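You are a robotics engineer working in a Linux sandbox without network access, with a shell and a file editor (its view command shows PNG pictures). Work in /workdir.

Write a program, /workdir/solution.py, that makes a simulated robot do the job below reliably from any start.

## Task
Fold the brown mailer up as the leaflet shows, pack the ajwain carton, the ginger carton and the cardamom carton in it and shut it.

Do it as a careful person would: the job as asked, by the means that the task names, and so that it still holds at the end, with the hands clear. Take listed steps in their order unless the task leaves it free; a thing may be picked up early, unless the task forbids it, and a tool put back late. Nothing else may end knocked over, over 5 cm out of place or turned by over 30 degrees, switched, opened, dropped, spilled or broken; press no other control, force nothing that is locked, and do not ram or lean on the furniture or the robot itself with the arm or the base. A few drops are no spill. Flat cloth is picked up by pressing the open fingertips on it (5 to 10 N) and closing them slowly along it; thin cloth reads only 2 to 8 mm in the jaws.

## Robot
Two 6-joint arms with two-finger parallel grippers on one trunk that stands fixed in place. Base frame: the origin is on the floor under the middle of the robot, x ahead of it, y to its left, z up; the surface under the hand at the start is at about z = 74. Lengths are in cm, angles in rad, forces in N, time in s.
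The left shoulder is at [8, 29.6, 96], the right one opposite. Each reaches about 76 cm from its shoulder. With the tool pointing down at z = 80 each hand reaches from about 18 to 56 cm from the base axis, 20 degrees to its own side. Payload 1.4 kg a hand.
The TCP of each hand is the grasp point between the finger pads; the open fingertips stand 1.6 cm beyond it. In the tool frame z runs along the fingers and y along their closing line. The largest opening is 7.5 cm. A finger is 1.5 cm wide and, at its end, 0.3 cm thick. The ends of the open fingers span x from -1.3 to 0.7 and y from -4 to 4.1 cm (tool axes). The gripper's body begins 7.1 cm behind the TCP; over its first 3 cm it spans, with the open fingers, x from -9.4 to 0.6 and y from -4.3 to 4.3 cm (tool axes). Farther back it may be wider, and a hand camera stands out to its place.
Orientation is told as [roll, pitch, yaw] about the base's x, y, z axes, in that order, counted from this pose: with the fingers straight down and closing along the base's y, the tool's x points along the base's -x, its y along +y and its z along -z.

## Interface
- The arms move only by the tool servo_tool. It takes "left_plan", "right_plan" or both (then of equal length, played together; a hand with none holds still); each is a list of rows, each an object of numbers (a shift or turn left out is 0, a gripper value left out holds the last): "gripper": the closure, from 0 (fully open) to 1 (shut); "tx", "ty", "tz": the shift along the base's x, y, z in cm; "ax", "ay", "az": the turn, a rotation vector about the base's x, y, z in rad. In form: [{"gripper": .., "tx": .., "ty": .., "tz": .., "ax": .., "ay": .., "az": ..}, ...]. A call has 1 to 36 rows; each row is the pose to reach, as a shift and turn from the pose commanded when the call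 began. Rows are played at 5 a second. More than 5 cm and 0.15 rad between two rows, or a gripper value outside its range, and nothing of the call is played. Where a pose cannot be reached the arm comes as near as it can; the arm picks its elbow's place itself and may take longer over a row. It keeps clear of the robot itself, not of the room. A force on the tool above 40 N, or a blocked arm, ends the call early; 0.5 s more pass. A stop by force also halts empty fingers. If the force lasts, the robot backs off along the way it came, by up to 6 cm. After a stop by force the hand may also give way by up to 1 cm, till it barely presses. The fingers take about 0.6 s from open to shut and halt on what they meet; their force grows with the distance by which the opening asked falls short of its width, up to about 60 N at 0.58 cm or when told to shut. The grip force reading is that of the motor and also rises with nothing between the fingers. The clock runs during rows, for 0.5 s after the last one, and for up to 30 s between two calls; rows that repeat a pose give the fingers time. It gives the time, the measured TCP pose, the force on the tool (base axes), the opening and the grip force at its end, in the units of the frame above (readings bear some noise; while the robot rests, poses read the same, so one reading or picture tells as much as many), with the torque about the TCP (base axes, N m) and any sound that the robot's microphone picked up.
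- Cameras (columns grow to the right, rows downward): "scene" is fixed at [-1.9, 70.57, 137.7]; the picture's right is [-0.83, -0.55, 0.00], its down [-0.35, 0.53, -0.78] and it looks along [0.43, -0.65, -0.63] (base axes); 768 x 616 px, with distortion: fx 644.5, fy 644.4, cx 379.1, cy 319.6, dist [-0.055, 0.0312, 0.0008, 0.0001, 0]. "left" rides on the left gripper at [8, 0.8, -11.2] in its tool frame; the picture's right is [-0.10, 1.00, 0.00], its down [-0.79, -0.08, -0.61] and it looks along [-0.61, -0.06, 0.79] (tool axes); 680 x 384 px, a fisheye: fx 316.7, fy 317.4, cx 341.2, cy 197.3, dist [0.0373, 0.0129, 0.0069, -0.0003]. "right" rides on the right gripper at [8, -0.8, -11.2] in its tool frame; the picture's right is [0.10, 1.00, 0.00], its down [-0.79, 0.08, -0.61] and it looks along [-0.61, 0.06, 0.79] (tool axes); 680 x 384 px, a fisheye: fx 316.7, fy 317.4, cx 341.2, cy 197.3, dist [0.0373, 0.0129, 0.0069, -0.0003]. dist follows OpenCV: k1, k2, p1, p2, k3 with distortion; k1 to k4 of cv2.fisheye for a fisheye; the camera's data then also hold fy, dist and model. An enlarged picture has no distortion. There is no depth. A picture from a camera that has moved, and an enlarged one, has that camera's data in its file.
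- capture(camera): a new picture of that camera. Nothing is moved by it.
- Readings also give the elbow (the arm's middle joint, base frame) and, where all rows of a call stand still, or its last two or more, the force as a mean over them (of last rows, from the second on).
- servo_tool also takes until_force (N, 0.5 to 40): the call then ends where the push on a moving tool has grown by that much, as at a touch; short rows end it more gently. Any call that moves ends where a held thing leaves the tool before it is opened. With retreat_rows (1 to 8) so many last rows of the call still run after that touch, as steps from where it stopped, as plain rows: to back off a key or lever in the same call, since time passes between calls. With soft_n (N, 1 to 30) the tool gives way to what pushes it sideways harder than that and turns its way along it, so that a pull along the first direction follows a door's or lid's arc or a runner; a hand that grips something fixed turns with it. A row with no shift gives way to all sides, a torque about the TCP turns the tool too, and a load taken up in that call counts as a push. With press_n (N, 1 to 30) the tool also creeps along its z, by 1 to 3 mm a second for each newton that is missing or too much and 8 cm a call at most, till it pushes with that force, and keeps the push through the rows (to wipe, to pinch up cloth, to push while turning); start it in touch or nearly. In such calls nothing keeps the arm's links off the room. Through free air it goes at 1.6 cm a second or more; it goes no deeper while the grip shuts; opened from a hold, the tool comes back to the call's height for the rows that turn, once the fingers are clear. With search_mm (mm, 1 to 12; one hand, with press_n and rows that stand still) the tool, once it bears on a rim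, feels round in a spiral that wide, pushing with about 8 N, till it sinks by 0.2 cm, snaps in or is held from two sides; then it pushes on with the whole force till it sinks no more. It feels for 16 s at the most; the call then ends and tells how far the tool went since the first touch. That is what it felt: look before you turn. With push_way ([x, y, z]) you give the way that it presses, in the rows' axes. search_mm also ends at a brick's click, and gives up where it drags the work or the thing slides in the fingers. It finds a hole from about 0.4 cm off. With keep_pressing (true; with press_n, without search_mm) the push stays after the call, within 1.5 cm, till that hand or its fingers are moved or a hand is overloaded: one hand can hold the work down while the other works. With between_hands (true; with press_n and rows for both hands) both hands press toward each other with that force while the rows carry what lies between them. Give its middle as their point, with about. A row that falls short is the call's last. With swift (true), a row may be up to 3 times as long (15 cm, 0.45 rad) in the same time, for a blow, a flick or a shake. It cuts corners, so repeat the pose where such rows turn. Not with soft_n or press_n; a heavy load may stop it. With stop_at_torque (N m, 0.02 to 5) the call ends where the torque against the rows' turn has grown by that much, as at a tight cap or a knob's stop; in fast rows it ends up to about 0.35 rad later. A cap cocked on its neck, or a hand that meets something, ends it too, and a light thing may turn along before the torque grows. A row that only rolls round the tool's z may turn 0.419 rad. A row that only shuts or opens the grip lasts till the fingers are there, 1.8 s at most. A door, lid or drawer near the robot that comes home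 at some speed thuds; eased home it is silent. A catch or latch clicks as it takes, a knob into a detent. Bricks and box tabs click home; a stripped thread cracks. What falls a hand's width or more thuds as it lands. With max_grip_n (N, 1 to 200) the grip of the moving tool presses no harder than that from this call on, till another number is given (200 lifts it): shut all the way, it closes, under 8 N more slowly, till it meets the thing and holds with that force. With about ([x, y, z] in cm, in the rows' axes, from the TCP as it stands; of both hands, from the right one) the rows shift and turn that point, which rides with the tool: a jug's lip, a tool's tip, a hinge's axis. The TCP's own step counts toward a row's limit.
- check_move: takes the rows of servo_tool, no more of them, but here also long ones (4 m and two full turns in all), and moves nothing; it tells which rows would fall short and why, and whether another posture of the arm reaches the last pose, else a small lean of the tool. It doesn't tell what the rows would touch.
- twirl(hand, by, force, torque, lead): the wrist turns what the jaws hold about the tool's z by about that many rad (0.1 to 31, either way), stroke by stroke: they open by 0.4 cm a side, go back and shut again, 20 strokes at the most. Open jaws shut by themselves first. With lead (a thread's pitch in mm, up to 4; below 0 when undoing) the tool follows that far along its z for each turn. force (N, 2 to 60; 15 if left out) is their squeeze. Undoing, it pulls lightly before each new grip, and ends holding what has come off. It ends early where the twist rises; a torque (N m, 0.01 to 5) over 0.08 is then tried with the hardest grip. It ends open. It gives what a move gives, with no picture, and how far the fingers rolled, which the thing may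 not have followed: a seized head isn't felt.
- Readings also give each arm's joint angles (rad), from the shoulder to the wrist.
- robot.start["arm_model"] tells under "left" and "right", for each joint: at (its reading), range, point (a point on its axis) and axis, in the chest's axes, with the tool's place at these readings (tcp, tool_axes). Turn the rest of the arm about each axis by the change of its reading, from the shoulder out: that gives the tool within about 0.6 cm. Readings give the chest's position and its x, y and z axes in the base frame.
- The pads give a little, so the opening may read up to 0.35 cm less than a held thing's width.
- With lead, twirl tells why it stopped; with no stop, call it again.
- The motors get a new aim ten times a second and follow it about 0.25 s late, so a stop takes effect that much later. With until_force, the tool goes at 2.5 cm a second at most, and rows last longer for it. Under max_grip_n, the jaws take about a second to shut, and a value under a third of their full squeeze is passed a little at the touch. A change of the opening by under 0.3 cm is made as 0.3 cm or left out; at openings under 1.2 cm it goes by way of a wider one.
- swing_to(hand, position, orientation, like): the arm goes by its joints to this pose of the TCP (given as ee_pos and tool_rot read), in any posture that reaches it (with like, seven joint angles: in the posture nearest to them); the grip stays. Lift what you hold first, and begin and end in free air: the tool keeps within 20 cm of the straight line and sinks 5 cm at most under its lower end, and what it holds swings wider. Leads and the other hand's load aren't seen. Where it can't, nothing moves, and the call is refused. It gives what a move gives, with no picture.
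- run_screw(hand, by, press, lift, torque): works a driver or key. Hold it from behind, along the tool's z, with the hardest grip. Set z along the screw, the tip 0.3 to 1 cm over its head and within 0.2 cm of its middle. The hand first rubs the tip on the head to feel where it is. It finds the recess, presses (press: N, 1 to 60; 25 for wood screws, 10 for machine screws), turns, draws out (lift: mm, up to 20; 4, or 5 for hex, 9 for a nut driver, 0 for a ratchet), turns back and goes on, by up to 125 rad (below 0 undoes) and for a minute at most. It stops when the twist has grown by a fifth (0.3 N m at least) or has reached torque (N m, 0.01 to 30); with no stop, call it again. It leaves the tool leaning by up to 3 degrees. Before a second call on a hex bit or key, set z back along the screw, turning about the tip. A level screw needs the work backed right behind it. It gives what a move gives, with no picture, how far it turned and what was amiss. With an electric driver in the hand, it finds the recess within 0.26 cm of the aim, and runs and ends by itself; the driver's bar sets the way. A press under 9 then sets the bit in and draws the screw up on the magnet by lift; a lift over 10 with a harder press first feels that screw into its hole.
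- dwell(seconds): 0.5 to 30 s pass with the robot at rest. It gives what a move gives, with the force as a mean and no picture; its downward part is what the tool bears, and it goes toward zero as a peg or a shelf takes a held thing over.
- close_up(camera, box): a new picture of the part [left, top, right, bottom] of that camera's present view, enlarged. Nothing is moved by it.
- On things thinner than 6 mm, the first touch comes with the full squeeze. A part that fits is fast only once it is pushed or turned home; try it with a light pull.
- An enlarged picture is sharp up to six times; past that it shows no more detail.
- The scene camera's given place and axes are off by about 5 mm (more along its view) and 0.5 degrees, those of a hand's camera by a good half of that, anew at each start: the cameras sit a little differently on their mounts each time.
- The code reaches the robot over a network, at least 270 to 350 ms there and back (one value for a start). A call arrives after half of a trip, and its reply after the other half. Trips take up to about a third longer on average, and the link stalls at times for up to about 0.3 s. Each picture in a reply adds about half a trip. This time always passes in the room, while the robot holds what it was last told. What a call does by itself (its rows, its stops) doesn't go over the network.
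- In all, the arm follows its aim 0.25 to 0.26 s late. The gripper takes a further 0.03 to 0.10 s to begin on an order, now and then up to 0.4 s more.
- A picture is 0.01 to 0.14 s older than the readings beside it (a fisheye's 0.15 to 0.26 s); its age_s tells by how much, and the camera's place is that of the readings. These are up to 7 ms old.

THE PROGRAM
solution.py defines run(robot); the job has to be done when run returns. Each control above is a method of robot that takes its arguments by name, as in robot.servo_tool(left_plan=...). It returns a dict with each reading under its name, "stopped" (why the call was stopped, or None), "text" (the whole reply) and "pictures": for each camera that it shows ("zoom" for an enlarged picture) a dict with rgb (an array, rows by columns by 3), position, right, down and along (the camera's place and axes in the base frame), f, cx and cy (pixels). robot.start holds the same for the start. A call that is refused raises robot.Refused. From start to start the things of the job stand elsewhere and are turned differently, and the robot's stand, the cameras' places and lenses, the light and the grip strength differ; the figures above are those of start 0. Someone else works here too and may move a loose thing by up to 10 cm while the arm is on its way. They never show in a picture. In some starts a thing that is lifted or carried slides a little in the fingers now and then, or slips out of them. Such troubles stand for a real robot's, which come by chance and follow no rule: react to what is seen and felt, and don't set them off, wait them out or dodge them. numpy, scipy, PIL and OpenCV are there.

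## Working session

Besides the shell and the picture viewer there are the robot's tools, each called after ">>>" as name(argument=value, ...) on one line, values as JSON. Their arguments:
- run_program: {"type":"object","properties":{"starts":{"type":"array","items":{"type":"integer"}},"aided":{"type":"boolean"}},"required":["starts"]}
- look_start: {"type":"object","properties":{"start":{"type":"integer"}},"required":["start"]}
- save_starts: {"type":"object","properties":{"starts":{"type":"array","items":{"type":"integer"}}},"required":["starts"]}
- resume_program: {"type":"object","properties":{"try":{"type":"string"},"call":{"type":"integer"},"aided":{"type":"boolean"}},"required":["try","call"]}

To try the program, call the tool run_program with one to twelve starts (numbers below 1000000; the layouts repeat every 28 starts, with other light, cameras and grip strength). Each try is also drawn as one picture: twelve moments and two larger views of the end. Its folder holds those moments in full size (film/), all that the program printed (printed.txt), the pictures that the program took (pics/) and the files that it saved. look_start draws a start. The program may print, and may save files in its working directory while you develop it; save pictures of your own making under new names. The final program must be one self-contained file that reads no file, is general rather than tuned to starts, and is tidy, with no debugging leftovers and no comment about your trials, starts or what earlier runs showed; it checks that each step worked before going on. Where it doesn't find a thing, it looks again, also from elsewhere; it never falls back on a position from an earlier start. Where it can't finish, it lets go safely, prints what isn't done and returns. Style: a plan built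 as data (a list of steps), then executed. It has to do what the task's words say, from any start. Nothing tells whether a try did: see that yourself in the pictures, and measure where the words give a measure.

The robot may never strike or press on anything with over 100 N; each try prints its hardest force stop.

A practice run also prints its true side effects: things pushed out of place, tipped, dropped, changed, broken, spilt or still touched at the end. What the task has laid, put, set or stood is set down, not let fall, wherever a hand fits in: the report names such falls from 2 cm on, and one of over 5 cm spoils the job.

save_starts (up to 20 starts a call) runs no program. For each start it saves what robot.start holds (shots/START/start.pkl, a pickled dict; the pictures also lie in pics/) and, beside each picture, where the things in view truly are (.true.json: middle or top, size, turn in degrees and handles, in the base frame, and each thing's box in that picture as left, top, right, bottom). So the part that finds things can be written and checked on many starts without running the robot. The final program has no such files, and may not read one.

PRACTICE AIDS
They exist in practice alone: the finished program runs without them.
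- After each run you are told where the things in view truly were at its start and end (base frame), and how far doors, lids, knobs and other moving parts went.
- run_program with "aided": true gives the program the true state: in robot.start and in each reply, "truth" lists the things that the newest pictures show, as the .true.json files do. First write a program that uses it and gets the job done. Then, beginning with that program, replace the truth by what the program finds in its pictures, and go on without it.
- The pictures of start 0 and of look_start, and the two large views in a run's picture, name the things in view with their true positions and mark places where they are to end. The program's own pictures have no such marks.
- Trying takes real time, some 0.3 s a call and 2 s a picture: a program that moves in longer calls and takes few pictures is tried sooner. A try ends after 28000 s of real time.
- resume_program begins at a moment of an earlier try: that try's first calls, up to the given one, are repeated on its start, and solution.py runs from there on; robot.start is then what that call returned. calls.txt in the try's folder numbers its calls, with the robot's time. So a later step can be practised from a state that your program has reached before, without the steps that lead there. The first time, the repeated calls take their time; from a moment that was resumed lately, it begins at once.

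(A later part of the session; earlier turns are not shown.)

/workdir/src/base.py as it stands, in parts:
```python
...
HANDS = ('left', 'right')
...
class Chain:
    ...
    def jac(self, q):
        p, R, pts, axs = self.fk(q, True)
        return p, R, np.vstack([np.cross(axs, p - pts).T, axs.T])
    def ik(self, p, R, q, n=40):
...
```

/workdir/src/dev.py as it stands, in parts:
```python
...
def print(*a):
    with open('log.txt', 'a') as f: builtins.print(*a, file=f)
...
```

```bash
cd /workdir && ls && ls runs | tail -5 && cat src/base.py && cat src/dev.py && cat exp/e9.py && cat last.sh && cat tmp/mz.py
```

```text
exp
last.sh
pics
runs
shots
solution.py
src
start0
tmp
011_start5
012_start10
013_start10
014_start5
015_start10
import time
import numpy as np
import cv2
from scipy.spatial.transform import Rotation as Rot

R0 = np.diag([-1.0, 1.0, -1.0])
HANDS = ('left', 'right')
def vec(*a): return np.array(a, float)
def unit(v):
    v = np.asarray(v, float); return v / np.linalg.norm(v)
def turn(v): return cv2.Rodrigues(np.asarray(v, float).reshape(3, 1))[0]
def rotvec(R): return Rot.from_matrix(R).as_rotvec()
def rpy(r, p, y): return Rot.from_euler('xyz', [r, p, y]).as_matrix() @ R0
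def frame(z, x):
    z = unit(z); x = np.asarray(x, float); x = unit(x - z * (x @ z))
    return np.column_stack([x, np.cross(z, x), z])

class Chain:
    J = [0, 1, 3, 4, 5, 6]
    def __init__(self, m, chest=(0, 0, 96.0)):
        J = self.J
        self.q0 = np.array(m['at'])[J]
        self.lim = np.array(m['range'])[J]
        self.pt = np.array(m['point'])[J] + chest
        self.ax = np.array([unit(m['axis'][j]) for j in J])
        self.tcp = np.array(m['tcp']) + chest
        self.R = Rot.from_matrix(np.array(m['tool_axes']).T).as_matrix()
    def fk(self, q, full=False):
        R, t = np.eye(3), np.zeros(3)
        pts, axs = [], []
        for p, a, d in zip(self.pt, self.ax, q - self.q0):
            pts.append(R @ p + t); axs.append(R @ a)
            Q = turn(a * d)
            t = t + R @ (p - Q @ p); R = R @ Q
        out = R @ self.tcp + t, R @ self.R
        return out + (np.array(pts), np.array(axs)) if full else out
    def jac(self, q):
        p, R, pts, axs = self.fk(q, True)
        return p, R, np.vstack([np.cross(axs, p - pts).T, axs.T])
    def ik(self, p, R, q, n=40):
        q = np.array(q, float); W = vec(1, 1, 1, 20, 20, 20)
        for _ in range(n):
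            a, B, Jm = self.jac(q)
            e = np.r_[p - a, rotvec(R @ B.T)] * W
            if e @ e < 1e-4: break
            Jm = Jm * W[:, None]
            dq = np.linalg.solve(Jm.T @ Jm + 1.0 * np.eye(6), Jm.T @ e)
            q = np.clip(q + dq * min(1, 0.4 / np.abs(dq).max()), self.lim[:, 0], self.lim[:, 1])
        return q, float(np.linalg.norm(e))

class Bot:
    def __init__(self, robot):
        self.robot = robot
        self.last = robot.start
        self.chain = {h: Chain(robot.start['arm_model'][h]) for h in HANDS} if 'arm_model' in robot.start else None
        self.cmd = {h: self.pose(h) for h in HANDS}
        self.grip = {h: 1 - self.last[h + '_width'] / 7.5 for h in HANDS}
    def pose(self, h): return vec(*self.last[h + '_ee_pos']), rpy(*self.last[h + '_tool_rot'])
    def q(self, h): return np.array(self.last[h + '_joint angles'])[Chain.J]
    def force(self, h): return vec(*self.last[h + '_contact_force'])
    def move(self, step=2.5, astep=0.12, hold=0, kw={}, **paths):
        """paths: hand -> list of (p, R[, grip])"""
        n = max(len(v) for v in paths.values())
        cur = {h: self.cmd[h] + (self.grip[h],) for h in paths}
        seq = {h: [] for h in paths}
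        for i in range(n):
            nxt = {}
            for h, v in paths.items():
                w = v[min(i, len(v) - 1)]
                nxt[h] = (np.asarray(w[0], float), w[1], w[2] if len(w) > 2 else cur[h][2])
            k = max(max(np.linalg.norm(nxt[h][0] - cur[h][0]) / step, np.linalg.norm(rotvec(nxt[h][1] @ cur[h][1].T)) / astep) for h in paths)
            k = max(1, int(np.ceil(k - 1e-6)))
            for h in paths:
                a, b = cur[h], nxt[h]; rv = rotvec(b[1] @ a[1].T)
                seq[h] += [(a[0] + (b[0] - a[0]) * j / k, turn(rv * j / k) @ a[1], a[2] + (b[2] - a[2]) * j / k) for j in range(1, k + 1)]
            cur = nxt
        for h in paths: seq[h] += [seq[h][-1]] * hold
        for i in range(0, len(seq[h]), 36):
            args = dict(kw)
            for h in paths:
                p0, Rr = self.cmd[h]; rows = []
                for p, R, g in seq[h][i:i + 36]:
                    d, a = p - p0, rotvec(R @ Rr.T)
                    rows.append(dict(tx=float(d[0]), ty=float(d[1]), tz=float(d[2]), ax=float(a[0]), ay=float(a[1]), az=float(a[2]), gripper=float(np.clip(g, 0, 1))))
                args[h + '_plan'] = rows
            self.last = r = self.robot.servo_tool(**args)
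            short = [k for k in r if 'out of reach' in k]
            for h in paths:
                w = seq[h][i:i + 36][-1]
                self.cmd[h] = w[:2]; self.grip[h] = w[2]
            if r['stopped'] or short:
                print('STOP', r['stopped'], [(k, r[k]) for k in short])
                for h in paths: self.cmd[h] = self.pose(h)
                return False
        return True
    def show(self, tag=''):
        o = f"{tag} t={self.last['time']}"
        for h in HANDS:
            p, R = self.pose(h)
            o += f" | {h[0]} p{np.round(p,2)} e{np.round(p-self.cmd[h][0],2)} r{np.round(np.degrees(rotvec(R@self.cmd[h][1].T)),1)} F{self.force(h)} w{self.last[h+'_width']}"
        print(o)

def project(c, P):
    d = np.asarray(P, float) - c['position']
    x, y, z = d @ c['right'], d @ c['down'], d @ c['along']
    if c.get('model') == 'fisheye':
        r = np.hypot(x, y) + 1e-9; t = np.arctan2(r, z); k = c['dist']; s = t * t
        g = t * (1 + s * (k[0] + s * (k[1] + s * (k[2] + s * k[3])))) / r
        a, b = x * g, y * g
    else:
        a, b = x / z, y / z
        if c.get('model') == 'radial':
            k1, k2, p1, p2, k3 = c['dist']; r = a * a + b * b; g = 1 + k1 * r + k2 * r * r + k3 * r ** 3
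            a, b = a * g + 2 * p1 * a * b + p2 * (r + 2 * a * a), b * g + p1 * (r + 2 * b * b) + 2 * p2 * a * b
    return np.stack([a * c['f'] + c['cx'], b * c.get('fy', c['f']) + c['cy']], -1)

def zoom(b, P, rad):
    c = b.robot.start['pictures']['scene'] if not hasattr(b, 'scene') else b.scene
    u = project(c, P); s = rad * c['f'] / np.linalg.norm(P - c['position'])
    box = [max(0, u[0] - s), max(0, u[1] - s), min(768, u[0] + s), min(616, u[1] + s)]
    return b.robot.close_up(camera='scene', box=[int(x) for x in box])
TIP = vec(-0.2, 0, 1.6)
def at(tip, R, g=None, off=TIP):
    p = np.asarray(tip, float) - R @ off
    return (p, R) if g is None else (p, R, g)
def tip(b, h, off=TIP):
    p, R = b.pose(h); return p + R @ off
SHORT={'front wall':'F','back wall':'B','lid':'Lid','tuck flap':'Tk','left front ear':'lfe','right front ear':'rfe','left back ear':'lbe','right back ear':'rbe','left outer wall':'lo','left wall top':'lt','left inner wall':'li','right outer wall':'ro','right wall top':'rt','right inner wall':'ri','left lid wing':'lw','right lid wing':'rw'}
def truth(b, tag='', pic=False, hands=HANDS):
    if pic: b.last_pic = r = b.robot.capture(camera='scene')
    else: r = b.last
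    o = f'{tag:8s}'
    T = {t['name']: t for t in r.get('truth', [])}
    if 'brown mailer' in T:
        m = T['brown mailer']; o += f" M{m['centre']} y{m['yaw']:.0f} t{m['tilt']}"
    for n, s in SHORT.items():
        t = T.get('brown mailer ' + n)
        if t and abs(t['now']) > 0.9: o += f" {s}={t['now']:.0f}"
    for h in hands:
        o += f" |{h[0]} {np.round(tip(b,h),1)} e{np.round(b.pose(h)[0]-b.cmd[h][0],1)} F{np.round(b.force(h))}"
    print(o.replace('  ',' '))
    return T
class Fr:
    """box frame: u along length (towards 'right' wall), v towards lid, w up from table"""
    def __init__(s, c, yaw):
        s.o = vec(c[0], c[1], 74.0); s.R = turn((0, 0, yaw))
    def p(s, *a): return s.o + s.R @ vec(*a)
    def d(s, *a): return s.R @ vec(*a)
    def f(s, z, x): return frame(s.R @ vec(*z), s.R @ vec(*x))
    def inv(s, p): return (np.asarray(p) - s.o) @ s.R
def truefr(T):
    if isinstance(T, list): T = {t['name']: t for t in T}
    m = T['brown mailer']; return Fr(m['centre'], np.radians(m['yaw']))
def sind(a): return np.sin(np.radians(a))
def cosd(a): return np.cos(np.radians(a))
def tr(b, F, tag='', pic=False, hands=HANDS):
    r = b.robot.capture(camera='scene') if pic else b.last
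    o = f'{tag}'
    T = {t['name']: t for t in r.get('truth', [])}
    if 'brown mailer' in T:
        m = T['brown mailer']; d = F.inv(m['centre']) - (0, 0, .1); dy = (m['yaw'] - np.degrees(np.arctan2(F.R[1, 0], F.R[0, 0])) + 180) % 360 - 180
        if np.abs(d).max() > .15 or abs(dy) > .9 or m['tilt']: o += f" M{np.round(d,1)} y{dy:.0f} t{m['tilt']}"
    for n, s in SHORT.items():
        t = T.get('brown mailer ' + n)
        if t and abs(t['now']) > 0.9: o += f" {s}={t['now']:.0f}"
    f = lambda a, n=1: ','.join(f'{x:.{n}f}' for x in a)
    for h in hands:
        o += f" |{h[0]} {f(F.inv(tip(b,h)))} e{f((b.pose(h)[0]-b.cmd[h][0])@F.R)} F{f(b.force(h)@F.R,0)}"
    for k in r:
        if 'sound' in k or 'hear' in k: o += f' {k}:{r[k]}'
    print(o)
    return T
def quiet():
    print('\n' * 1500)
import builtins
def print(*a):
    with open('log.txt', 'a') as f: builtins.print(*a, file=f)
import pickle
LOG=[]
_mv=Bot.move
def _move(s,*a,**k):
    ok=_mv(s,*a,**k)
    if ok:
        for h in HANDS:
            if h in k: LOG.append(dict(h=h,qc=s.chain[h].ik(*s.cmd[h],s.q(h))[0],q=s.q(h),F=s.force(h),M=vec(*s.last[h+'_moment']),pose=s.pose(h)))
        pickle.dump(LOG,open('log.pkl','wb'))
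    return ok
Bot.move=_move
def run(robot):
    b=Bot(robot); F=truefr(robot.start['truth']); L=['left']
    Rr=F.f((-0.3,0,-1),(0.5,-1,0))
    b.move(right=[at(F.p(5,0,18),Rr,0),at(F.p(4,0,4),Rr,0)],left=[at(F.p(-26,0,18),F.f((0,0,-1),(0,-1,0)),0)]); tr(b,F,'a')
    b.move(right=[at(F.p(4,0,-3.2),Rr,0)],step=1,hold=1); T=tr(b,F,'down',True)
    Rt=lambda t:F.f((sind(t),0,-cosd(t)),(0,-1,0)); off=TIP+(0,3.75,0); o=3.0
    A=lambda u,w,t=10:at(F.p(u,0,w),Rt(t),0,off)
    tp=lambda:np.round(F.inv(tip(b,'left',off)),1)
    b.move(left=[A(-25.8,4),A(-25.8,1.5),A(-25.8,-0.8)],hold=1); z=tp()[2]
    b.move(left=[A(-25.8,z-.3),A(-24,z-.3),A(-24.7+o,z)],step=.5)
    b.move(left=[A(-24.7+o+w*w/30,z+w) for w in (1,2,3,4)],step=.4); tr(b,F,f'up {tp()}',hands=L)
    for u,w,t in [(-21,4.5,25),(-20.5,5,40),(-19.5,5,50),(-18.5,5,50),(-17.5,5,50)]:
        b.move(left=[A(u,z+w,t)],step=.4); tr(b,F,f'{tp()}',hands=L)
    b.move(left=[A(-26,z+4,50)],step=1); tr(b,F,f'rel {tp()}',hands=L)
    b.last=robot.dwell(seconds=10); T=tr(b,F,'10s',True,hands=L)
    if T['brown mailer left outer wall']['now']+T['brown mailer left wall top']['now']<4: return
    A=lambda u,w,t=45:at(F.p(u,0,w),Rt(t),1)
    arc=lambda r,a:A(-9.84-r*cosd(a),z+0.6+r*sind(a))
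    b.move(left=[A(-29,4),A(-28,.7),A(-23,.7)]); tr(b,F,'under',hands=L)
    for a in (20,30,45,60,75,90,110):
        b.move(left=[arc(6.5,x) for x in np.arange(a-20,a+1,10)] if a>20 else [A(-21,1),A(-17,2)],step=1,hold=1); tr(b,F,f'a{a}',hands=L)
        b.move(left=[A(-9.84-6.5*cosd(a)-7,max(.6,z+.6+6.5*sind(a)-3.5))],hold=1); tr(b,F,f'rel',hands=L)
    b.last=robot.dwell(seconds=20); tr(b,F,'20s',True,hands=L)
#!/bin/bash
# prints of the last N runs
cd /workdir; for d in $(ls -d runs/* | sort -V | tail -${1:-1}); do echo "== $d"; cat $d/log.txt $d/printed.txt 2>/dev/null | tail -${2:-200}| cut -c1-${3:-260}; cp $d/film.png tmp/film.png; done; date
import cv2,glob,numpy as np,sys,os
# montage: run pattern cols width [indices]
runs=sorted(glob.glob('runs/*'),key=lambda s:int(s.split('/')[1].split('_')[0]))
d=runs[int(sys.argv[1])] if sys.argv[1][0]=='-' else glob.glob(f'runs/{sys.argv[1]}_*')[0]
f=sorted(sum([glob.glob(f'{d}/pics/*{p}*.png') for p in sys.argv[2].split(',')],[]),key=lambda s:int(os.path.basename(s).split('_')[0])); n=int(sys.argv[3]); w=int(sys.argv[4])
if len(sys.argv)>5: f=eval('f['+sys.argv[5]+']') if ':' in sys.argv[5] else [f[int(i)] for i in sys.argv[5].split(',')]
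ims=[]; h=max(int(w*cv2.imread(x).shape[0]/cv2.imread(x).shape[1]) for x in f)
for x in f:
    im=cv2.imread(x); im=cv2.resize(im,(w,int(w*im.shape[0]/im.shape[1])),interpolation=cv2.INTER_AREA); im=(255*(im/255.)**0.75).astype('u1')
    im=np.vstack([im,np.zeros((h-im.shape[0],w,3),'u1')]); cv2.putText(im,os.path.basename(x)[:-4],(3,15),0,0.5,(0,255,255),1); ims.append(im)
while len(ims)%n: ims.append(ims[0]*0)
cv2.imwrite('tmp/a.jpg',np.vstack([np.hstack(ims[i:i+n]) for i in range(0,len(ims),n)]))
```

View /workdir/start0/pics/000_scene.png

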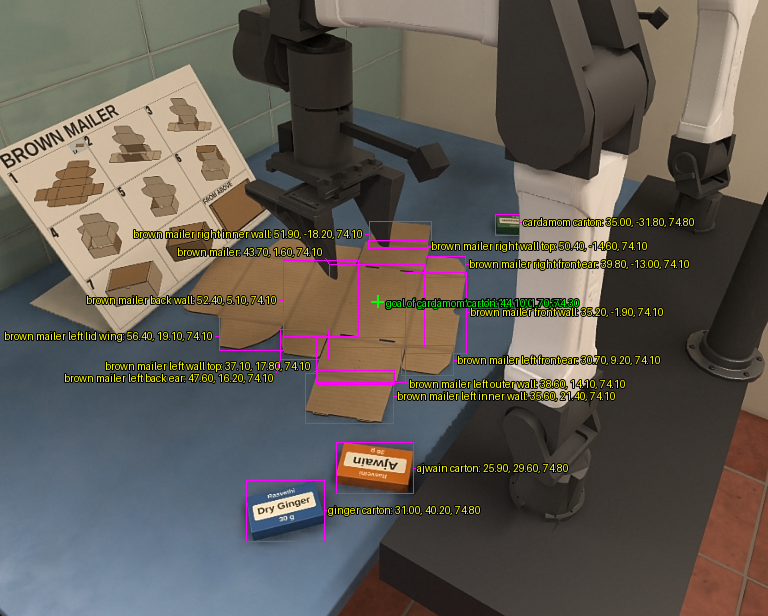

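```bash
cd /workdir && cat > tmp/fitk.py <<'E'
import sys,pickle,glob
exec(open('src/base.py').read())
np.set_printoptions(precision=3,suppress=True,linewidth=160)
d=sys.argv[1]; st=pickle.load(open('shots/%s/start.pkl'%d.split('start')[1],'rb'))
ch={h:Chain(st['arm_model'][h]) for h in HANDS}
L=pickle.load(open(d+'/log.pkl','rb'))
A=[];B=[]
for e in L:
    c=ch[e['h']]; p,R,J=c.jac(e['q']); J=J.copy(); J[:3]/=100
    qq=c.ik(*e['pose'],e['q'])[0]
    tau=J.T@np.r_[e['F'],e['M']]; dq=qq-e['qc']
    print(e['h'][0],tau,dq,np.round(p-e['pose'][0],2))
    A.append(tau);B.append(dq)
A=np.array(A);B=np.array(B)
for j in range(6):
    k=np.polyfit(B[:,j],A[:,j],1); print(j,k,np.std(A[:,j]-np.polyval(k,B[:,j])))
E
python3 tmp/fitk.py runs/015_start10; cat runs/015_start10/log.txt
```

```text
l [-0.063  0.155  0.969  0.845  0.083 -0.01 ] [-0.002 -0.008  0.008  0.002 -0.003  0.001] [ 0.03 -0.01  0.01]
r [ 0.025 -0.393 -0.119  0.134 -0.023 -0.026] [-0.005 -0.009 -0.009  0.005  0.006 -0.004] [0.02 0.03 0.05]
r [-0.198 -7.533 -1.896  1.888 -0.111  0.13 ] [-0.003 -0.099 -0.028  0.119  0.009  0.008] [ 0.   -0.01 -0.03]
l [-0.054 -1.228 -0.314  0.344  0.126  0.019] [-0.007 -0.02  -0.     0.01   0.004 -0.007] [ 0.03  0.04 -0.02]
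l [-1.833  0.605  1.655  1.082  0.924 -0.412] [-0.024 -0.01   0.017  0.011  0.062 -0.032] [-0.05  0.02 -0.06]
l [-1.237  0.421  0.365  0.05   0.681 -0.297] [-0.024  0.01   0.01   0.008  0.066 -0.033] [ 0.01  0.03 -0.01]
l [-0.284  0.15  -0.919 -0.807  0.231  0.052] [ 0.003  0.014 -0.002  0.003  0.009  0.004] [0.03 0.02 0.02]
l [ 0.616  0.4    0.749  0.355 -0.024  0.025] [ 0.002 -0.001 -0.006  0.005  0.005  0.002] [ 0.02  0.04 -0.01]
l [ 0.61  -0.265  0.596  0.545 -0.287  0.072] [ 0.002 -0.013  0.002 -0.003  0.008  0.01 ] [0.01 0.02 0.01]
l [ 0.098 -0.566 -0.125  0.165 -0.216  0.074] [-0.005 -0.008  0.003 -0.003  0.006 -0.002] [-0.03  0.01 -0.04]
l [-0.306 -0.391 -0.644 -0.293  0.013 -0.03 ] [-0.004 -0.006  0.004 -0.004  0.003 -0.   ] [-0.04 -0.01 -0.04]
l [ 0.988  0.414  1.367  0.806 -0.12   0.088] [ 0.002 -0.005  0.001 -0.001  0.008  0.001] [-0.01  0.01 -0.02]
0 [73.033  0.256] 0.3388053950846797
1 [74.648  0.286] 0.5670440317580837
2 [65.305  0.142] 0.6720944455374462
3 [14.002  0.247] 0.4818992638331051
4 [13.652 -0.102] 0.1670803003760955
5 [11.011  0.022] 0.051330666125310384
a |l -26.1,-0.2,18.1 e-0.1,-0.2,0.1 F-1,-3,-0 |r 4.1,0.5,4.5 e0.1,0.5,0.5 F0,-0,1
down |l -26.1,-0.2,18.1 e-0.1,-0.2,0.1 F-0,-4,-1 |r 4.0,0.5,1.2 e0.0,0.5,4.4 F4,-6,23
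up [-23.5   0.    3.4] lo=5 lt=8 li=8 |l -19.8,0.0,3.8 e-2.2,0.0,-0.8 F-4,1,-1
[-21.1  -0.2   3.9] |l -17.7,-0.2,5.5 e-0.1,-0.2,-0.5 F1,4,-2
[-20.5   0.1   5. ] |l -17.6,0.1,7.4 e0.0,0.1,0.1 F1,-2,-0
[-19.5   0.2   5.2] |l -17.1,0.1,8.1 e0.0,0.1,0.3 F0,-3,2
[-18.7   0.2   5. ] |l -16.3,0.2,7.9 e-0.2,0.1,0.1 F-0,-1,2
[-17.7   0.1   5. ] |l -15.2,0.1,7.9 e-0.1,0.1,0.1 F-0,2,0
rel [-26.   0.   4.] |l -23.6,0.0,6.8 e-0.0,0.0,0.0 F2,-4,1
10s |l -23.6,0.1,6.8 e-0.0,0.1,0.1 F2,-3,1
```

```bash
cd /workdir && cat > src/base.py <<'E'
import time
import numpy as np
import cv2
from scipy.spatial.transform import Rotation as Rot

R0 = np.diag([-1.0, 1.0, -1.0])
HANDS = ('left', 'right')
STIFF = np.array([80, 80, 80, 12, 11, 11.0]) * 100
RUB = np.array([0.5, 0.8, 0.6, 0.07, 0.07, 0.05]) * 100
def vec(*a): return np.array(a, float)
def unit(v):
    v = np.asarray(v, float); return v / np.linalg.norm(v)
def turn(v): return cv2.Rodrigues(np.asarray(v, float).reshape(3, 1))[0]
def rotvec(R): return Rot.from_matrix(R).as_rotvec()
def rpy(r, p, y): return Rot.from_euler('xyz', [r, p, y]).as_matrix() @ R0
def frame(z, x):
    z = unit(z); x = np.asarray(x, float); x = unit(x - z * (x @ z))
    return np.column_stack([x, np.cross(z, x), z])
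def sind(a): return np.sin(np.radians(a))
def cosd(a): return np.cos(np.radians(a))

class Chain:
    J = [0, 1, 3, 4, 5, 6]
    def __init__(self, m, chest=(0, 0, 96.0)):
        J = self.J
        self.q0 = np.array(m['at'])[J]
        self.lim = np.array(m['range'])[J]
        self.pt = np.array(m['point'])[J] + chest
        self.ax = np.array([unit(m['axis'][j]) for j in J])
        self.tcp = np.array(m['tcp']) + chest
        self.R = Rot.from_matrix(np.array(m['tool_axes']).T).as_matrix()
    def fk(self, q, full=False):
        R, t = np.eye(3), np.zeros(3)
        pts, axs = [], []
        for p, a, d in zip(self.pt, self.ax, q - self.q0):
            pts.append(R @ p + t); axs.append(R @ a)
            Q = turn(a * d)
            t = t + R @ (p - Q @ p); R = R @ Q
        out = R @ self.tcp + t, R @ self.R
        return out + (np.array(pts), np.array(axs)) if full else out
    def jac(self, q, off=(0, 0, 0)):
        p, R, pts, axs = self.fk(q, True)
        return p, R, np.vstack([np.cross(axs, p + R @ off - pts).T, axs.T])
    def ik(self, p, R, q, n=40):
        q = np.array(q, float); W = vec(1, 1, 1, 20, 20, 20)
        for _ in range(n):
            a, B, Jm = self.jac(q)
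            e = np.r_[p - a, rotvec(R @ B.T)] * W
            if e @ e < 1e-4: break
            Jm = Jm * W[:, None]
            dq = np.linalg.solve(Jm.T @ Jm + 1.0 * np.eye(6), Jm.T @ e)
            q = np.clip(q + dq * min(1, 0.4 / np.abs(dq).max()), self.lim[:, 0], self.lim[:, 1])
        return q, float(np.linalg.norm(e))

TIP = vec(-0.2, 0, 1.6)
class W:
    """A waypoint: the tool point `off` is at `p`, and bears on the work with `f`."""
    def __init__(s, p, R, g=None, f=(0, 0, 0), off=TIP):
        s.R, s.g, s.f, s.off = R, g, np.array(f, float), np.array(off, float)
        s.p = np.array(p, float)
    @property
    def tcp(s): return s.p - s.R @ s.off
    def toward(s, o, t):
        R = turn(rotvec(o.R @ s.R.T) * t) @ s.R
        a = s.tcp + s.R @ o.off
        return W(a + (o.p - a) * t, R, s.g + (o.g - s.g) * t, s.f + (o.f - s.f) * t, o.off)

class Bot:
    def __init__(self, robot, model=None):
        self.robot = robot
        self.last = robot.start
        self.chain = {h: Chain((model or robot.start['arm_model'])[h]) for h in HANDS}
        self.cmd, self.aim, self.qc = {}, {}, {}
        for h in HANDS: self.rebase(h, 1 - self.last[h + '_width'] / 7.5)
    def rebase(self, h, g):
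        self.cmd[h] = p, R = self.pose(h)
        self.aim[h] = W(p + R @ TIP, R, g)
        self.qc[h] = self.q(h)
    def pose(self, h): return vec(*self.last[h + '_ee_pos']), rpy(*self.last[h + '_tool_rot'])
    def tip(self, h, off=None):
        p, R = self.pose(h); return p + R @ (self.aim[h].off if off is None else off)
    def q(self, h): return self.chain[h].ik(*self.pose(h), np.array(self.last[h + '_joint angles'])[Chain.J])[0]
    def force(self, h): return vec(*self.last[h + '_contact_force'])
    def push(self, h, off=None):
        """Force of the tool on the work, from the give of the joints."""
        q = self.q(h)
        J = self.chain[h].jac(q, self.aim[h].off if off is None else off)[2][:3]
        return np.linalg.lstsq(J.T / RUB[:, None], STIFF * (self.qc[h] - q) / RUB, rcond=None)[0]
    def order(self, h, w, q):
        c = self.chain[h]
        q, miss = c.ik(w.tcp, w.R, q)
        if miss > 0.3: print('REACH', h, np.round(w.p, 1), round(miss, 1), np.round(q, 2))
        qc = q + c.jac(q, w.off)[2][:3].T @ w.f / STIFF
        return c.fk(qc), q, qc
    def move(self, step=2.5, astep=0.12, hold=0, kw={}, **paths):
        n = max(len(v) for v in paths.values())
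        cur = {h: self.aim[h] for h in paths}
        q = {h: self.q(h) for h in paths}
        seq = {h: [] for h in paths}
        for i in range(n):
            nxt = {h: v[min(i, len(v) - 1)] for h, v in paths.items()}
            for h in paths:
                if nxt[h].g is None: nxt[h].g = cur[h].g
            k = max(max(np.linalg.norm(nxt[h].tcp - cur[h].tcp) / step + np.linalg.norm(nxt[h].f - cur[h].f) / 4,
                        np.linalg.norm(rotvec(nxt[h].R @ cur[h].R.T)) / astep) for h in paths)
            k = max(1, int(np.ceil(k - 1e-6)))
            for h in paths:
                for j in range(1, k + 1):
                    w = cur[h].toward(nxt[h], j / k)
                    pose, q[h], qc = self.order(h, w, q[h])
                    seq[h].append((pose, w, qc))
            cur = nxt
        for h in paths: seq[h] += [seq[h][-1]] * hold
        for i in range(0, len(seq[h]), 36):
            args = dict(kw)
            for h in paths:
                p0, Rr = self.cmd[h]; rows = []
                for (p, R), w, _ in seq[h][i:i + 36]:
                    d, a = p - p0, rotvec(R @ Rr.T)
                    rows.append(dict(zip(('tx', 'ty', 'tz', 'ax', 'ay', 'az', 'gripper'), map(float, (*d, *a, np.clip(w.g, 0, 1))))))
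                args[h + '_plan'] = rows
            self.last = r = self.robot.servo_tool(**args)
            short = [k for k in r if 'out of reach' in k]
            for h in paths: self.cmd[h], self.aim[h], self.qc[h] = seq[h][i:i + 36][-1]
            if r['stopped'] or short:
                print('STOP', r['stopped'], [(k, r[k]) for k in short])
                for h in paths: self.rebase(h, self.aim[h].g)
                return False
        return True

def project(c, P):
    d = np.asarray(P, float) - c['position']
    x, y, z = d @ c['right'], d @ c['down'], d @ c['along']
    if c.get('model') == 'fisheye':
        r = np.hypot(x, y) + 1e-9; t = np.arctan2(r, z); k = c['dist']; s = t * t
        g = t * (1 + s * (k[0] + s * (k[1] + s * (k[2] + s * k[3])))) / r
        a, b = x * g, y * g
    else:
        a, b = x / z, y / z
        if c.get('model') == 'radial':
            k1, k2, p1, p2, k3 = c['dist']; r = a * a + b * b; g = 1 + k1 * r + k2 * r * r + k3 * r ** 3
            a, b = a * g + 2 * p1 * a * b + p2 * (r + 2 * a * a), b * g + p1 * (r + 2 * b * b) + 2 * p2 * a * b
    return np.stack([a * c['f'] + c['cx'], b * c.get('fy', c['f']) + c['cy']], -1)
E
cat > src/dev.py <<'E'
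SHORT={'front wall':'F','back wall':'B','lid':'Lid','tuck flap':'Tk','left front ear':'lfe','right front ear':'rfe','left back ear':'lbe','right back ear':'rbe','left outer wall':'lo','left wall top':'lt','left inner wall':'li','right outer wall':'ro','right wall top':'rt','right inner wall':'ri','left lid wing':'lw','right lid wing':'rw'}
class Fr:
    """box frame: u along length (towards 'right' wall), v towards lid, w up from table"""
    def __init__(s, c, yaw):
        s.o = vec(c[0], c[1], 74.0); s.R = turn((0, 0, yaw))
    def p(s, *a): return s.o + s.R @ vec(*a)
    def d(s, *a): return s.R @ vec(*a)
    def f(s, z, x): return frame(s.R @ vec(*z), s.R @ vec(*x))
    def inv(s, p): return (np.asarray(p) - s.o) @ s.R
    def w(s, p, R, g=None, f=(0,0,0), off=TIP): return W(s.p(*p), R, g, s.d(*f), off)
def truefr(T):
    if isinstance(T, list): T = {t['name']: t for t in T}
    m = T['brown mailer']; return Fr(m['centre'], np.radians(m['yaw']))
ANG={}
def tr(b, F, tag='', pic=False, hands=HANDS):
    r = b.robot.capture(camera='scene') if pic else b.last
    o = f'{tag}'
    T = {t['name']: t for t in r.get('truth', [])}
    f = lambda a, n=1: ','.join(f'{x:.{n}f}' for x in a).replace('-0,','0,')
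    if 'brown mailer' in T:
        m = T['brown mailer']; d = F.inv(m['centre']) - (0, 0, .1); dy = (m['yaw'] - np.degrees(np.arctan2(F.R[1, 0], F.R[0, 0])) + 180) % 360 - 180
        if np.abs(d).max() > .15 or abs(dy) > .9 or m['tilt']: o += f" M{f(d)} y{dy:.0f} t{m['tilt']}"
    for n, s in SHORT.items():
        t = T.get('brown mailer ' + n)
        if t:
            if abs(t['now']-ANG.get(s,0)) > 0.9: o += f" {s}={t['now']:.0f}"; ANG[s]=t['now']
    for h in hands:
        o += f" |{h[0]} {f(F.inv(b.tip(h)))} e{f((b.tip(h)-b.aim[h].p)@F.R)} P{f(b.push(h)@F.R)}"
        if 0.02<b.aim[h].g and abs(b.last[h+'_width']-7.5*(1-b.aim[h].g))>.15: o+=f" w{b.last[h+'_width']}"
    for k in b.last:
        if 'sound' in k or 'hear' in k: o += f' {k}:{b.last[k]}'
    print(o)
    return T
def zoom(b, P, rad):
    c = b.robot.start['pictures']['scene'] if not hasattr(b, 'scene') else b.scene
    u = project(c, P); s = rad * c['f'] / np.linalg.norm(P - c['position'])
    box = [max(0, u[0] - s), max(0, u[1] - s), min(768, u[0] + s), min(616, u[1] + s)]
    return b.robot.close_up(camera='scene', box=[int(x) for x in box])
import builtins
def print(*a):
    with open('log.txt', 'a') as f: builtins.print(*a, file=f)
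import pickle
LOG=[]
_mv=Bot.move
def _move(s,*a,**k):
    q0={h:s.qc[h] for h in HANDS}
    ok=_mv(s,*a,**k)
    if ok:
        for h in HANDS:
            if h in k: LOG.append(dict(h=h,q0=q0[h],qc=s.qc[h],q=s.q(h),F=s.force(h),M=vec(*s.last[h+'_moment']),pose=s.pose(h),f=s.aim[h].f))
        pickle.dump(LOG,open('log.pkl','wb'))
    return ok
Bot.move=_move
E
cat > exp/e10.py <<'E'
def run(robot):
    b=Bot(robot); F=truefr(robot.start['truth']); Rh=['right']
    Rl=F.f((0.45,-0.0,-1),(0,-1,0))
    Rr=lambda t:F.f((-0.35,sind(t),-cosd(t)),(0,-1,0))
    b.move(left=[F.w((-3,-2,18),Rl,1),F.w((-3,-2,3),Rl)],right=[F.w((9,-14,18),Rr(5),1),F.w((5,-14.5,3),Rr(5))]); tr(b,F,'a')
    b.move(left=[F.w((-3,-2,.3),Rl),F.w((-3,-2,.3),Rl,f=(0,0,-22))],step=1,hold=1); tr(b,F,'down')
    off=TIP+(-0.6,0,0)
    A=lambda v,w,f=(0,0,0),t=5:F.w((4,v,w),Rr(t),1,f,off)
    b.move(right=[A(-14.3,1),A(-14.3,0,(0,0,-5))],step=1,hold=1); z=F.inv(b.tip('right'))[2]; tr(b,F,'tab',hands=Rh)
    b.move(right=[A(-14.3,z,(0,0,-1)),A(-12.9,z,(0,0,-1)),A(-12.9,z,(0,10,-1))],step=.5,hold=1); T=tr(b,F,'edge',True); v=F.inv(b.tip('right'))[1]
    def arc(a,N=10,P=0):
        P=min(3,a/6)
        return A(v+7.25*(1-cosd(a)),z+7.25*sind(a),(0,N*cosd(a)+P*sind(a),-N*sind(a)+P*cosd(a)))
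    for a in (8,16,24,32,40,50,60,70,80):
        b.move(right=[arc(a-4),arc(a)],step=.5); T=tr(b,F,f'a{a}',hands=Rh)
    zoom(b,F.p(0,-6,3),14)
    b.move(right=[A(-7,11),A(-15,11)],step=1); tr(b,F,'rel',hands=Rh)
    b.last=robot.dwell(seconds=10); T=tr(b,F,'10s',True,hands=Rh)
E
cat > mk.sh <<'E'
#!/bin/bash
cd /workdir; cat src/base.py src/dev.py exp/$1.py > solution.py; python3 -m py_compile solution.py
E
chmod +x mk.sh; ./mk.sh e10
```

```text
(no output)
```

>>> run_program(starts=[23], aided=true)

```text
start 23: the program ran to its end; ended at 46 s after 18 calls; force stops 0; side effects: mailer is still touched; picture: runs/016_start23/film.png
truly, at the start (base frame, cm): brown mailer middle [43.7, -6.1, 74.1], turned -81.0 degrees; ajwain carton middle [53.4, 18.2, 74.8], turned 136.0 degrees; brown mailer inside top [44.1, -6.0, 74.3], turned -81.0 degrees; ginger carton middle [44.7, 37.7, 74.8], turned 56.0 degrees; cardamom carton middle [42.5, -41.9, 74.8], turned -119.0 degrees; brown mailer left front ear middle [32.7, 4.3, 74.1], turned to -0.0 degrees (shut 90.0, open 0.0); brown mailer left inner wall middle [40.3, 15.1, 74.1], turned to 0.0 degrees (shut 90.0, open 0.0); brown mailer left wall top middle [40.9, 11.2, 74.1], turned to 0.0 degrees (shut 90.0, open 0.0); brown mailer left outer wall middle [41.6, 7.3, 74.1], turned to -0.0 degrees (shut 90.0, open 0.0); brown mailer front wall middle [34.6, -7.6, 74.1], turned to 0.0 degrees (shut 90.0, open 0.0); brown mailer right front ear middle [36.6, -19.4, 74.1], turned to -0.0 degrees (shut 90.0, open 0.0); brown mailer right outer wall middle [45.9, -19.4, 74.1], turned to -0.0 degrees (shut 90.0, open 0.0); brown mailer left back ear middle [50.8, 7.3, 74.1], turned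 to 0.0 degrees (shut 90.0, open 0.0); brown mailer right wall top middle [46.6, -23.3, 74.1], turned to 0.0 degrees (shut 90.0, open 0.0); brown mailer right inner wall middle [47.2, -27.2, 74.1], turned to 0.0 degrees (shut 90.0, open 0.0); brown mailer back wall middle [52.9, -4.6, 74.1], turned to -0.0 degrees (shut 90.0, open 0.0)
truly, at the end (base frame, cm): brown mailer middle [43.8, -6.1, 74.1], turned -81.0 degrees; ajwain carton middle [53.4, 18.2, 74.8], turned 136.0 degrees; brown mailer inside top [44.2, -6.0, 74.3], turned -81.0 degrees; ginger carton middle [44.7, 37.7, 74.8], turned 56.0 degrees; cardamom carton middle [42.5, -41.9, 74.8], turned -119.0 degrees; brown mailer front wall middle [34.6, -7.6, 74.1], turned to 0.0 degrees (shut 90.0, open 0.0); brown mailer left outer wall middle [41.6, 7.3, 74.2], turned to 0.0 degrees (shut 90.0, open 0.0); brown mailer left front ear middle [32.8, 4.3, 74.2], turned to 0.0 degrees (shut 90.0, open 0.0); brown mailer back wall middle [53.0, -4.5, 74.1], turned to -0.0 degrees (shut 90.0, open 0.0); brown mailer left back ear middle [50.8, 7.3, 74.2], turned to 0.0 degrees (shut 90.0, open 0.0); brown mailer left wall top middle [40.9, 11.2, 74.2], turned to -0.0 degrees (shut 90.0, open 0.0); brown mailer right front ear middle [36.7, -19.4, 74.2], turned to 0.0 degrees (shut 90.0, open 0.0); brown mailer left inner wall middle [40.3, 15.1, 74.2], turned to -0.0 degrees (shut 90.0, open 0.0); brown mailer right outer wall middle [46.0, -19.4, 74.2], turned to 0.0 degrees (shut 90.0, open 0.0); brown mailer right back ear middle [54.8, -16.4, 74.2], turned to 0.0 degrees (shut 90.0, open 0.0); brown mailer lid middle [62.0, -3.0, 74.1], turned to -0.0 degrees (shut 90.0, open 0.0)
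truly, parts that move: brown mailer left front ear turns from 90 (shut) to 0 (open) degrees: -0 at the start, -0 to -0 on the way, 0 at the end; brown mailer left inner wall turns from 90 (shut) to 0 (open) degrees: 0 at the start, 0 to 0 on the way, -0 at the end; brown mailer left wall top turns from 90 (shut) to 0 (open) degrees: 0 at the start, 0 to 0 on the way, -0 at the end; brown mailer left outer wall turns from 90 (shut) to 0 (open) degrees: -0 at the start, -0 to -0 on the way, 0 at the end; brown mailer front wall turns from 90 (shut) to 0 (open) degrees: 0 at the start, 0 to 0 on the way, 0 at the end; brown mailer right front ear turns from 90 (shut) to 0 (open) degrees: -0 at the start, -0 to -0 on the way, 0 at the end; brown mailer right outer wall turns from 90 (shut) to 0 (open) degrees: -0 at the start, -0 to -0 on the way, 0 at the end; brown mailer left back ear turns from 90 (shut) to 0 (open) degrees: 0 at the start, 0 to 0 on the way, 0 at the end
```

```bash
cd /workdir && ./last.sh
```

```text
== runs/016_start23
a |l -2.9,-1.5,3.7 e0.1,0.5,0.7 P1.8,-0.3,-2.1 |r 5.0,-14.1,3.4 e-0.0,0.4,0.4 P-1.3,0.0,-3.7
down |l -3.4,-1.9,0.2 e-0.4,0.1,-0.1 P0.7,-0.3,-21.9 |r 5.0,-14.1,3.4 e-0.0,0.4,0.4 P-1.2,0.0,-3.6
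tab |r 4.4,-14.5,0.1 e0.4,-0.2,0.1 P-1.9,0.5,-7.1
edge |l -3.4,-1.9,0.2 e-0.4,0.1,-0.1 P0.7,-0.3,-21.9 |r 3.7,-5.5,2.0 e-0.3,7.4,1.9 P0.2,0.6,0.7
a8 |r 4.0,2.3,3.7 e-0.0,7.7,2.6 P0.2,-0.5,1.0
a16 |r 4.0,2.4,4.1 e0.0,7.6,2.1 P0.8,-0.6,2.4
a24 |r 4.1,2.5,4.7 e0.1,7.3,1.7 P1.2,-0.8,2.7
a32 |r 4.3,2.4,5.1 e0.3,6.7,1.1 P1.7,-1.3,3.2
a40 |r 4.4,2.4,5.6 e0.4,6.2,0.9 P0.9,-0.8,1.9
a50 |r 4.8,2.6,6.1 e0.8,5.5,0.5 P0.2,-0.3,0.1
a60 |r 4.9,2.5,6.1 e0.9,4.4,-0.3 P0.2,-0.3,0.1
a70 |r 5.1,2.3,5.8 e1.1,3.0,-1.1 P0.3,-0.5,0.6
a80 |r 5.2,2.3,5.4 e1.2,1.8,-1.9 P0.4,-0.6,0.6
rel |r 4.0,-14.9,10.9 e-0.0,0.1,-0.1 P-0.1,0.1,-0.4
10s |r 4.0,-15.0,10.8 e0.0,-0.0,-0.2 P0.3,0.0,0.5
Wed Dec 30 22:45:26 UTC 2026
```

```bash
cd /workdir && python3 - <<'E'
s=open('exp/e10.py').read()
s=s.replace("b.move(right=[A(-14.3,z,(0,0,-1)),A(-12.9,z,(0,0,-1)),A(-12.9,z,(0,10,-1))],step=.5,hold=1); T=tr(b,F,'edge',True); v=F.inv(b.tip('right'))[1]",
"""for v in (-13,-12,-11): b.move(right=[A(v,z,(0,3,-4))],step=.5); tr(b,F,'slide',hands=Rh)
    v,z=F.inv(b.tip('right'))[1:]
    b.move(right=[A(v,z,(0,10,-3))],step=.5,hold=1); T=tr(b,F,'edge',True); v,z=F.inv(b.tip('right'))[1:]""")
open('exp/e10.py','w').write(s)
E
./mk.sh e10
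```

```text
(no output)
```

>>> run_program(starts=[23], aided=true)

```text
start 23: the program ran to its end; ended at 47 s after 21 calls; force stops 0; side effects: mailer is still touched; picture: runs/017_start23/film.png
truly, at the start (base frame, cm): brown mailer middle [43.7, -6.1, 74.1], turned -81.0 degrees; ajwain carton middle [53.4, 18.2, 74.8], turned 136.0 degrees; brown mailer inside top [44.1, -6.0, 74.3], turned -81.0 degrees; ginger carton middle [44.7, 37.7, 74.8], turned 56.0 degrees; cardamom carton middle [42.5, -41.9, 74.8], turned -119.0 degrees; brown mailer left front ear middle [32.7, 4.3, 74.1], turned to -0.0 degrees (shut 90.0, open 0.0); brown mailer left inner wall middle [40.3, 15.1, 74.1], turned to 0.0 degrees (shut 90.0, open 0.0); brown mailer left wall top middle [40.9, 11.2, 74.1], turned to 0.0 degrees (shut 90.0, open 0.0); brown mailer left outer wall middle [41.6, 7.3, 74.1], turned to -0.0 degrees (shut 90.0, open 0.0); brown mailer front wall middle [34.6, -7.6, 74.1], turned to 0.0 degrees (shut 90.0, open 0.0); brown mailer right front ear middle [36.6, -19.4, 74.1], turned to -0.0 degrees (shut 90.0, open 0.0); brown mailer right outer wall middle [45.9, -19.4, 74.1], turned to -0.0 degrees (shut 90.0, open 0.0); brown mailer left back ear middle [50.8, 7.3, 74.1], turned to 0.0 degrees (shut 90.0, open 0.0); brown mailer right wall top middle [46.6, -23.3, 74.1], turned to 0.0 degrees (shut 90.0, open 0.0); brown mailer right inner wall middle [47.2, -27.2, 74.1], turned to 0.0 degrees (shut 90.0, open 0.0); brown mailer back wall middle [52.9, -4.6, 74.1], turned to -0.0 degrees (shut 90.0, open 0.0)
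truly, at the end (base frame, cm): brown mailer middle [44.1, -5.9, 74.1], turned -79.0 degrees; ajwain carton middle [53.4, 18.2, 74.8], turned 136.0 degrees; brown mailer inside top [44.5, -5.8, 74.3], turned -79.0 degrees; ginger carton middle [44.7, 37.7, 74.8], turned 56.0 degrees; cardamom carton middle [42.5, -41.9, 74.8], turned -119.0 degrees; brown mailer front wall middle [35.0, -7.6, 74.2], turned to 0.0 degrees (shut 90.0, open 0.0); brown mailer left outer wall middle [41.5, 7.4, 74.2], turned to 0.0 degrees (shut 90.0, open 0.0); brown mailer left front ear middle [32.8, 4.2, 74.2], turned to 0.0 degrees (shut 90.0, open 0.0); brown mailer back wall middle [53.3, -4.1, 74.1], turned to -0.0 degrees (shut 90.0, open 0.0); brown mailer left back ear middle [50.8, 7.7, 74.2], turned to 0.0 degrees (shut 90.0, open 0.0); brown mailer left wall top middle [40.8, 11.3, 74.2], turned to -0.0 degrees (shut 90.0, open 0.0); brown mailer right front ear middle [37.4, -19.4, 74.2], turned to 0.0 degrees (shut 90.0, open 0.0); brown mailer left inner wall middle [40.0, 15.2, 74.2], turned to -0.0 degrees (shut 90.0, open 0.0); brown mailer right outer wall middle [46.7, -19.1, 74.2], turned to 0.0 degrees (shut 90.0, open 0.0); brown mailer right back ear middle [55.4, -15.9, 74.2], turned to 0.0 degrees (shut 90.0, open 0.0); brown mailer lid middle [62.2, -2.4, 74.1], turned to 0.0 degrees (shut 90.0, open 0.0)
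truly, parts that move: brown mailer left front ear turns from 90 (shut) to 0 (open) degrees: -0 at the start, -0 to -0 on the way, 0 at the end; brown mailer left inner wall turns from 90 (shut) to 0 (open) degrees: 0 at the start, 0 to 0 on the way, -0 at the end; brown mailer left wall top turns from 90 (shut) to 0 (open) degrees: 0 at the start, 0 to 0 on the way, -0 at the end; brown mailer left outer wall turns from 90 (shut) to 0 (open) degrees: -0 at the start, -0 to -0 on the way, 0 at the end; brown mailer front wall turns from 90 (shut) to 0 (open) degrees: 0 at the start, 0 to 0.2 on the way, 0 at the end; brown mailer right front ear turns from 90 (shut) to 0 (open) degrees: -0 at the start, -0 to -0 on the way, 0 at the end; brown mailer right outer wall turns from 90 (shut) to 0 (open) degrees: -0 at the start, -0 to -0 on the way, 0 at the end; brown mailer left back ear turns from 90 (shut) to 0 (open) degrees: 0 at the start, 0 to 0 on the way, 0 at the end
```

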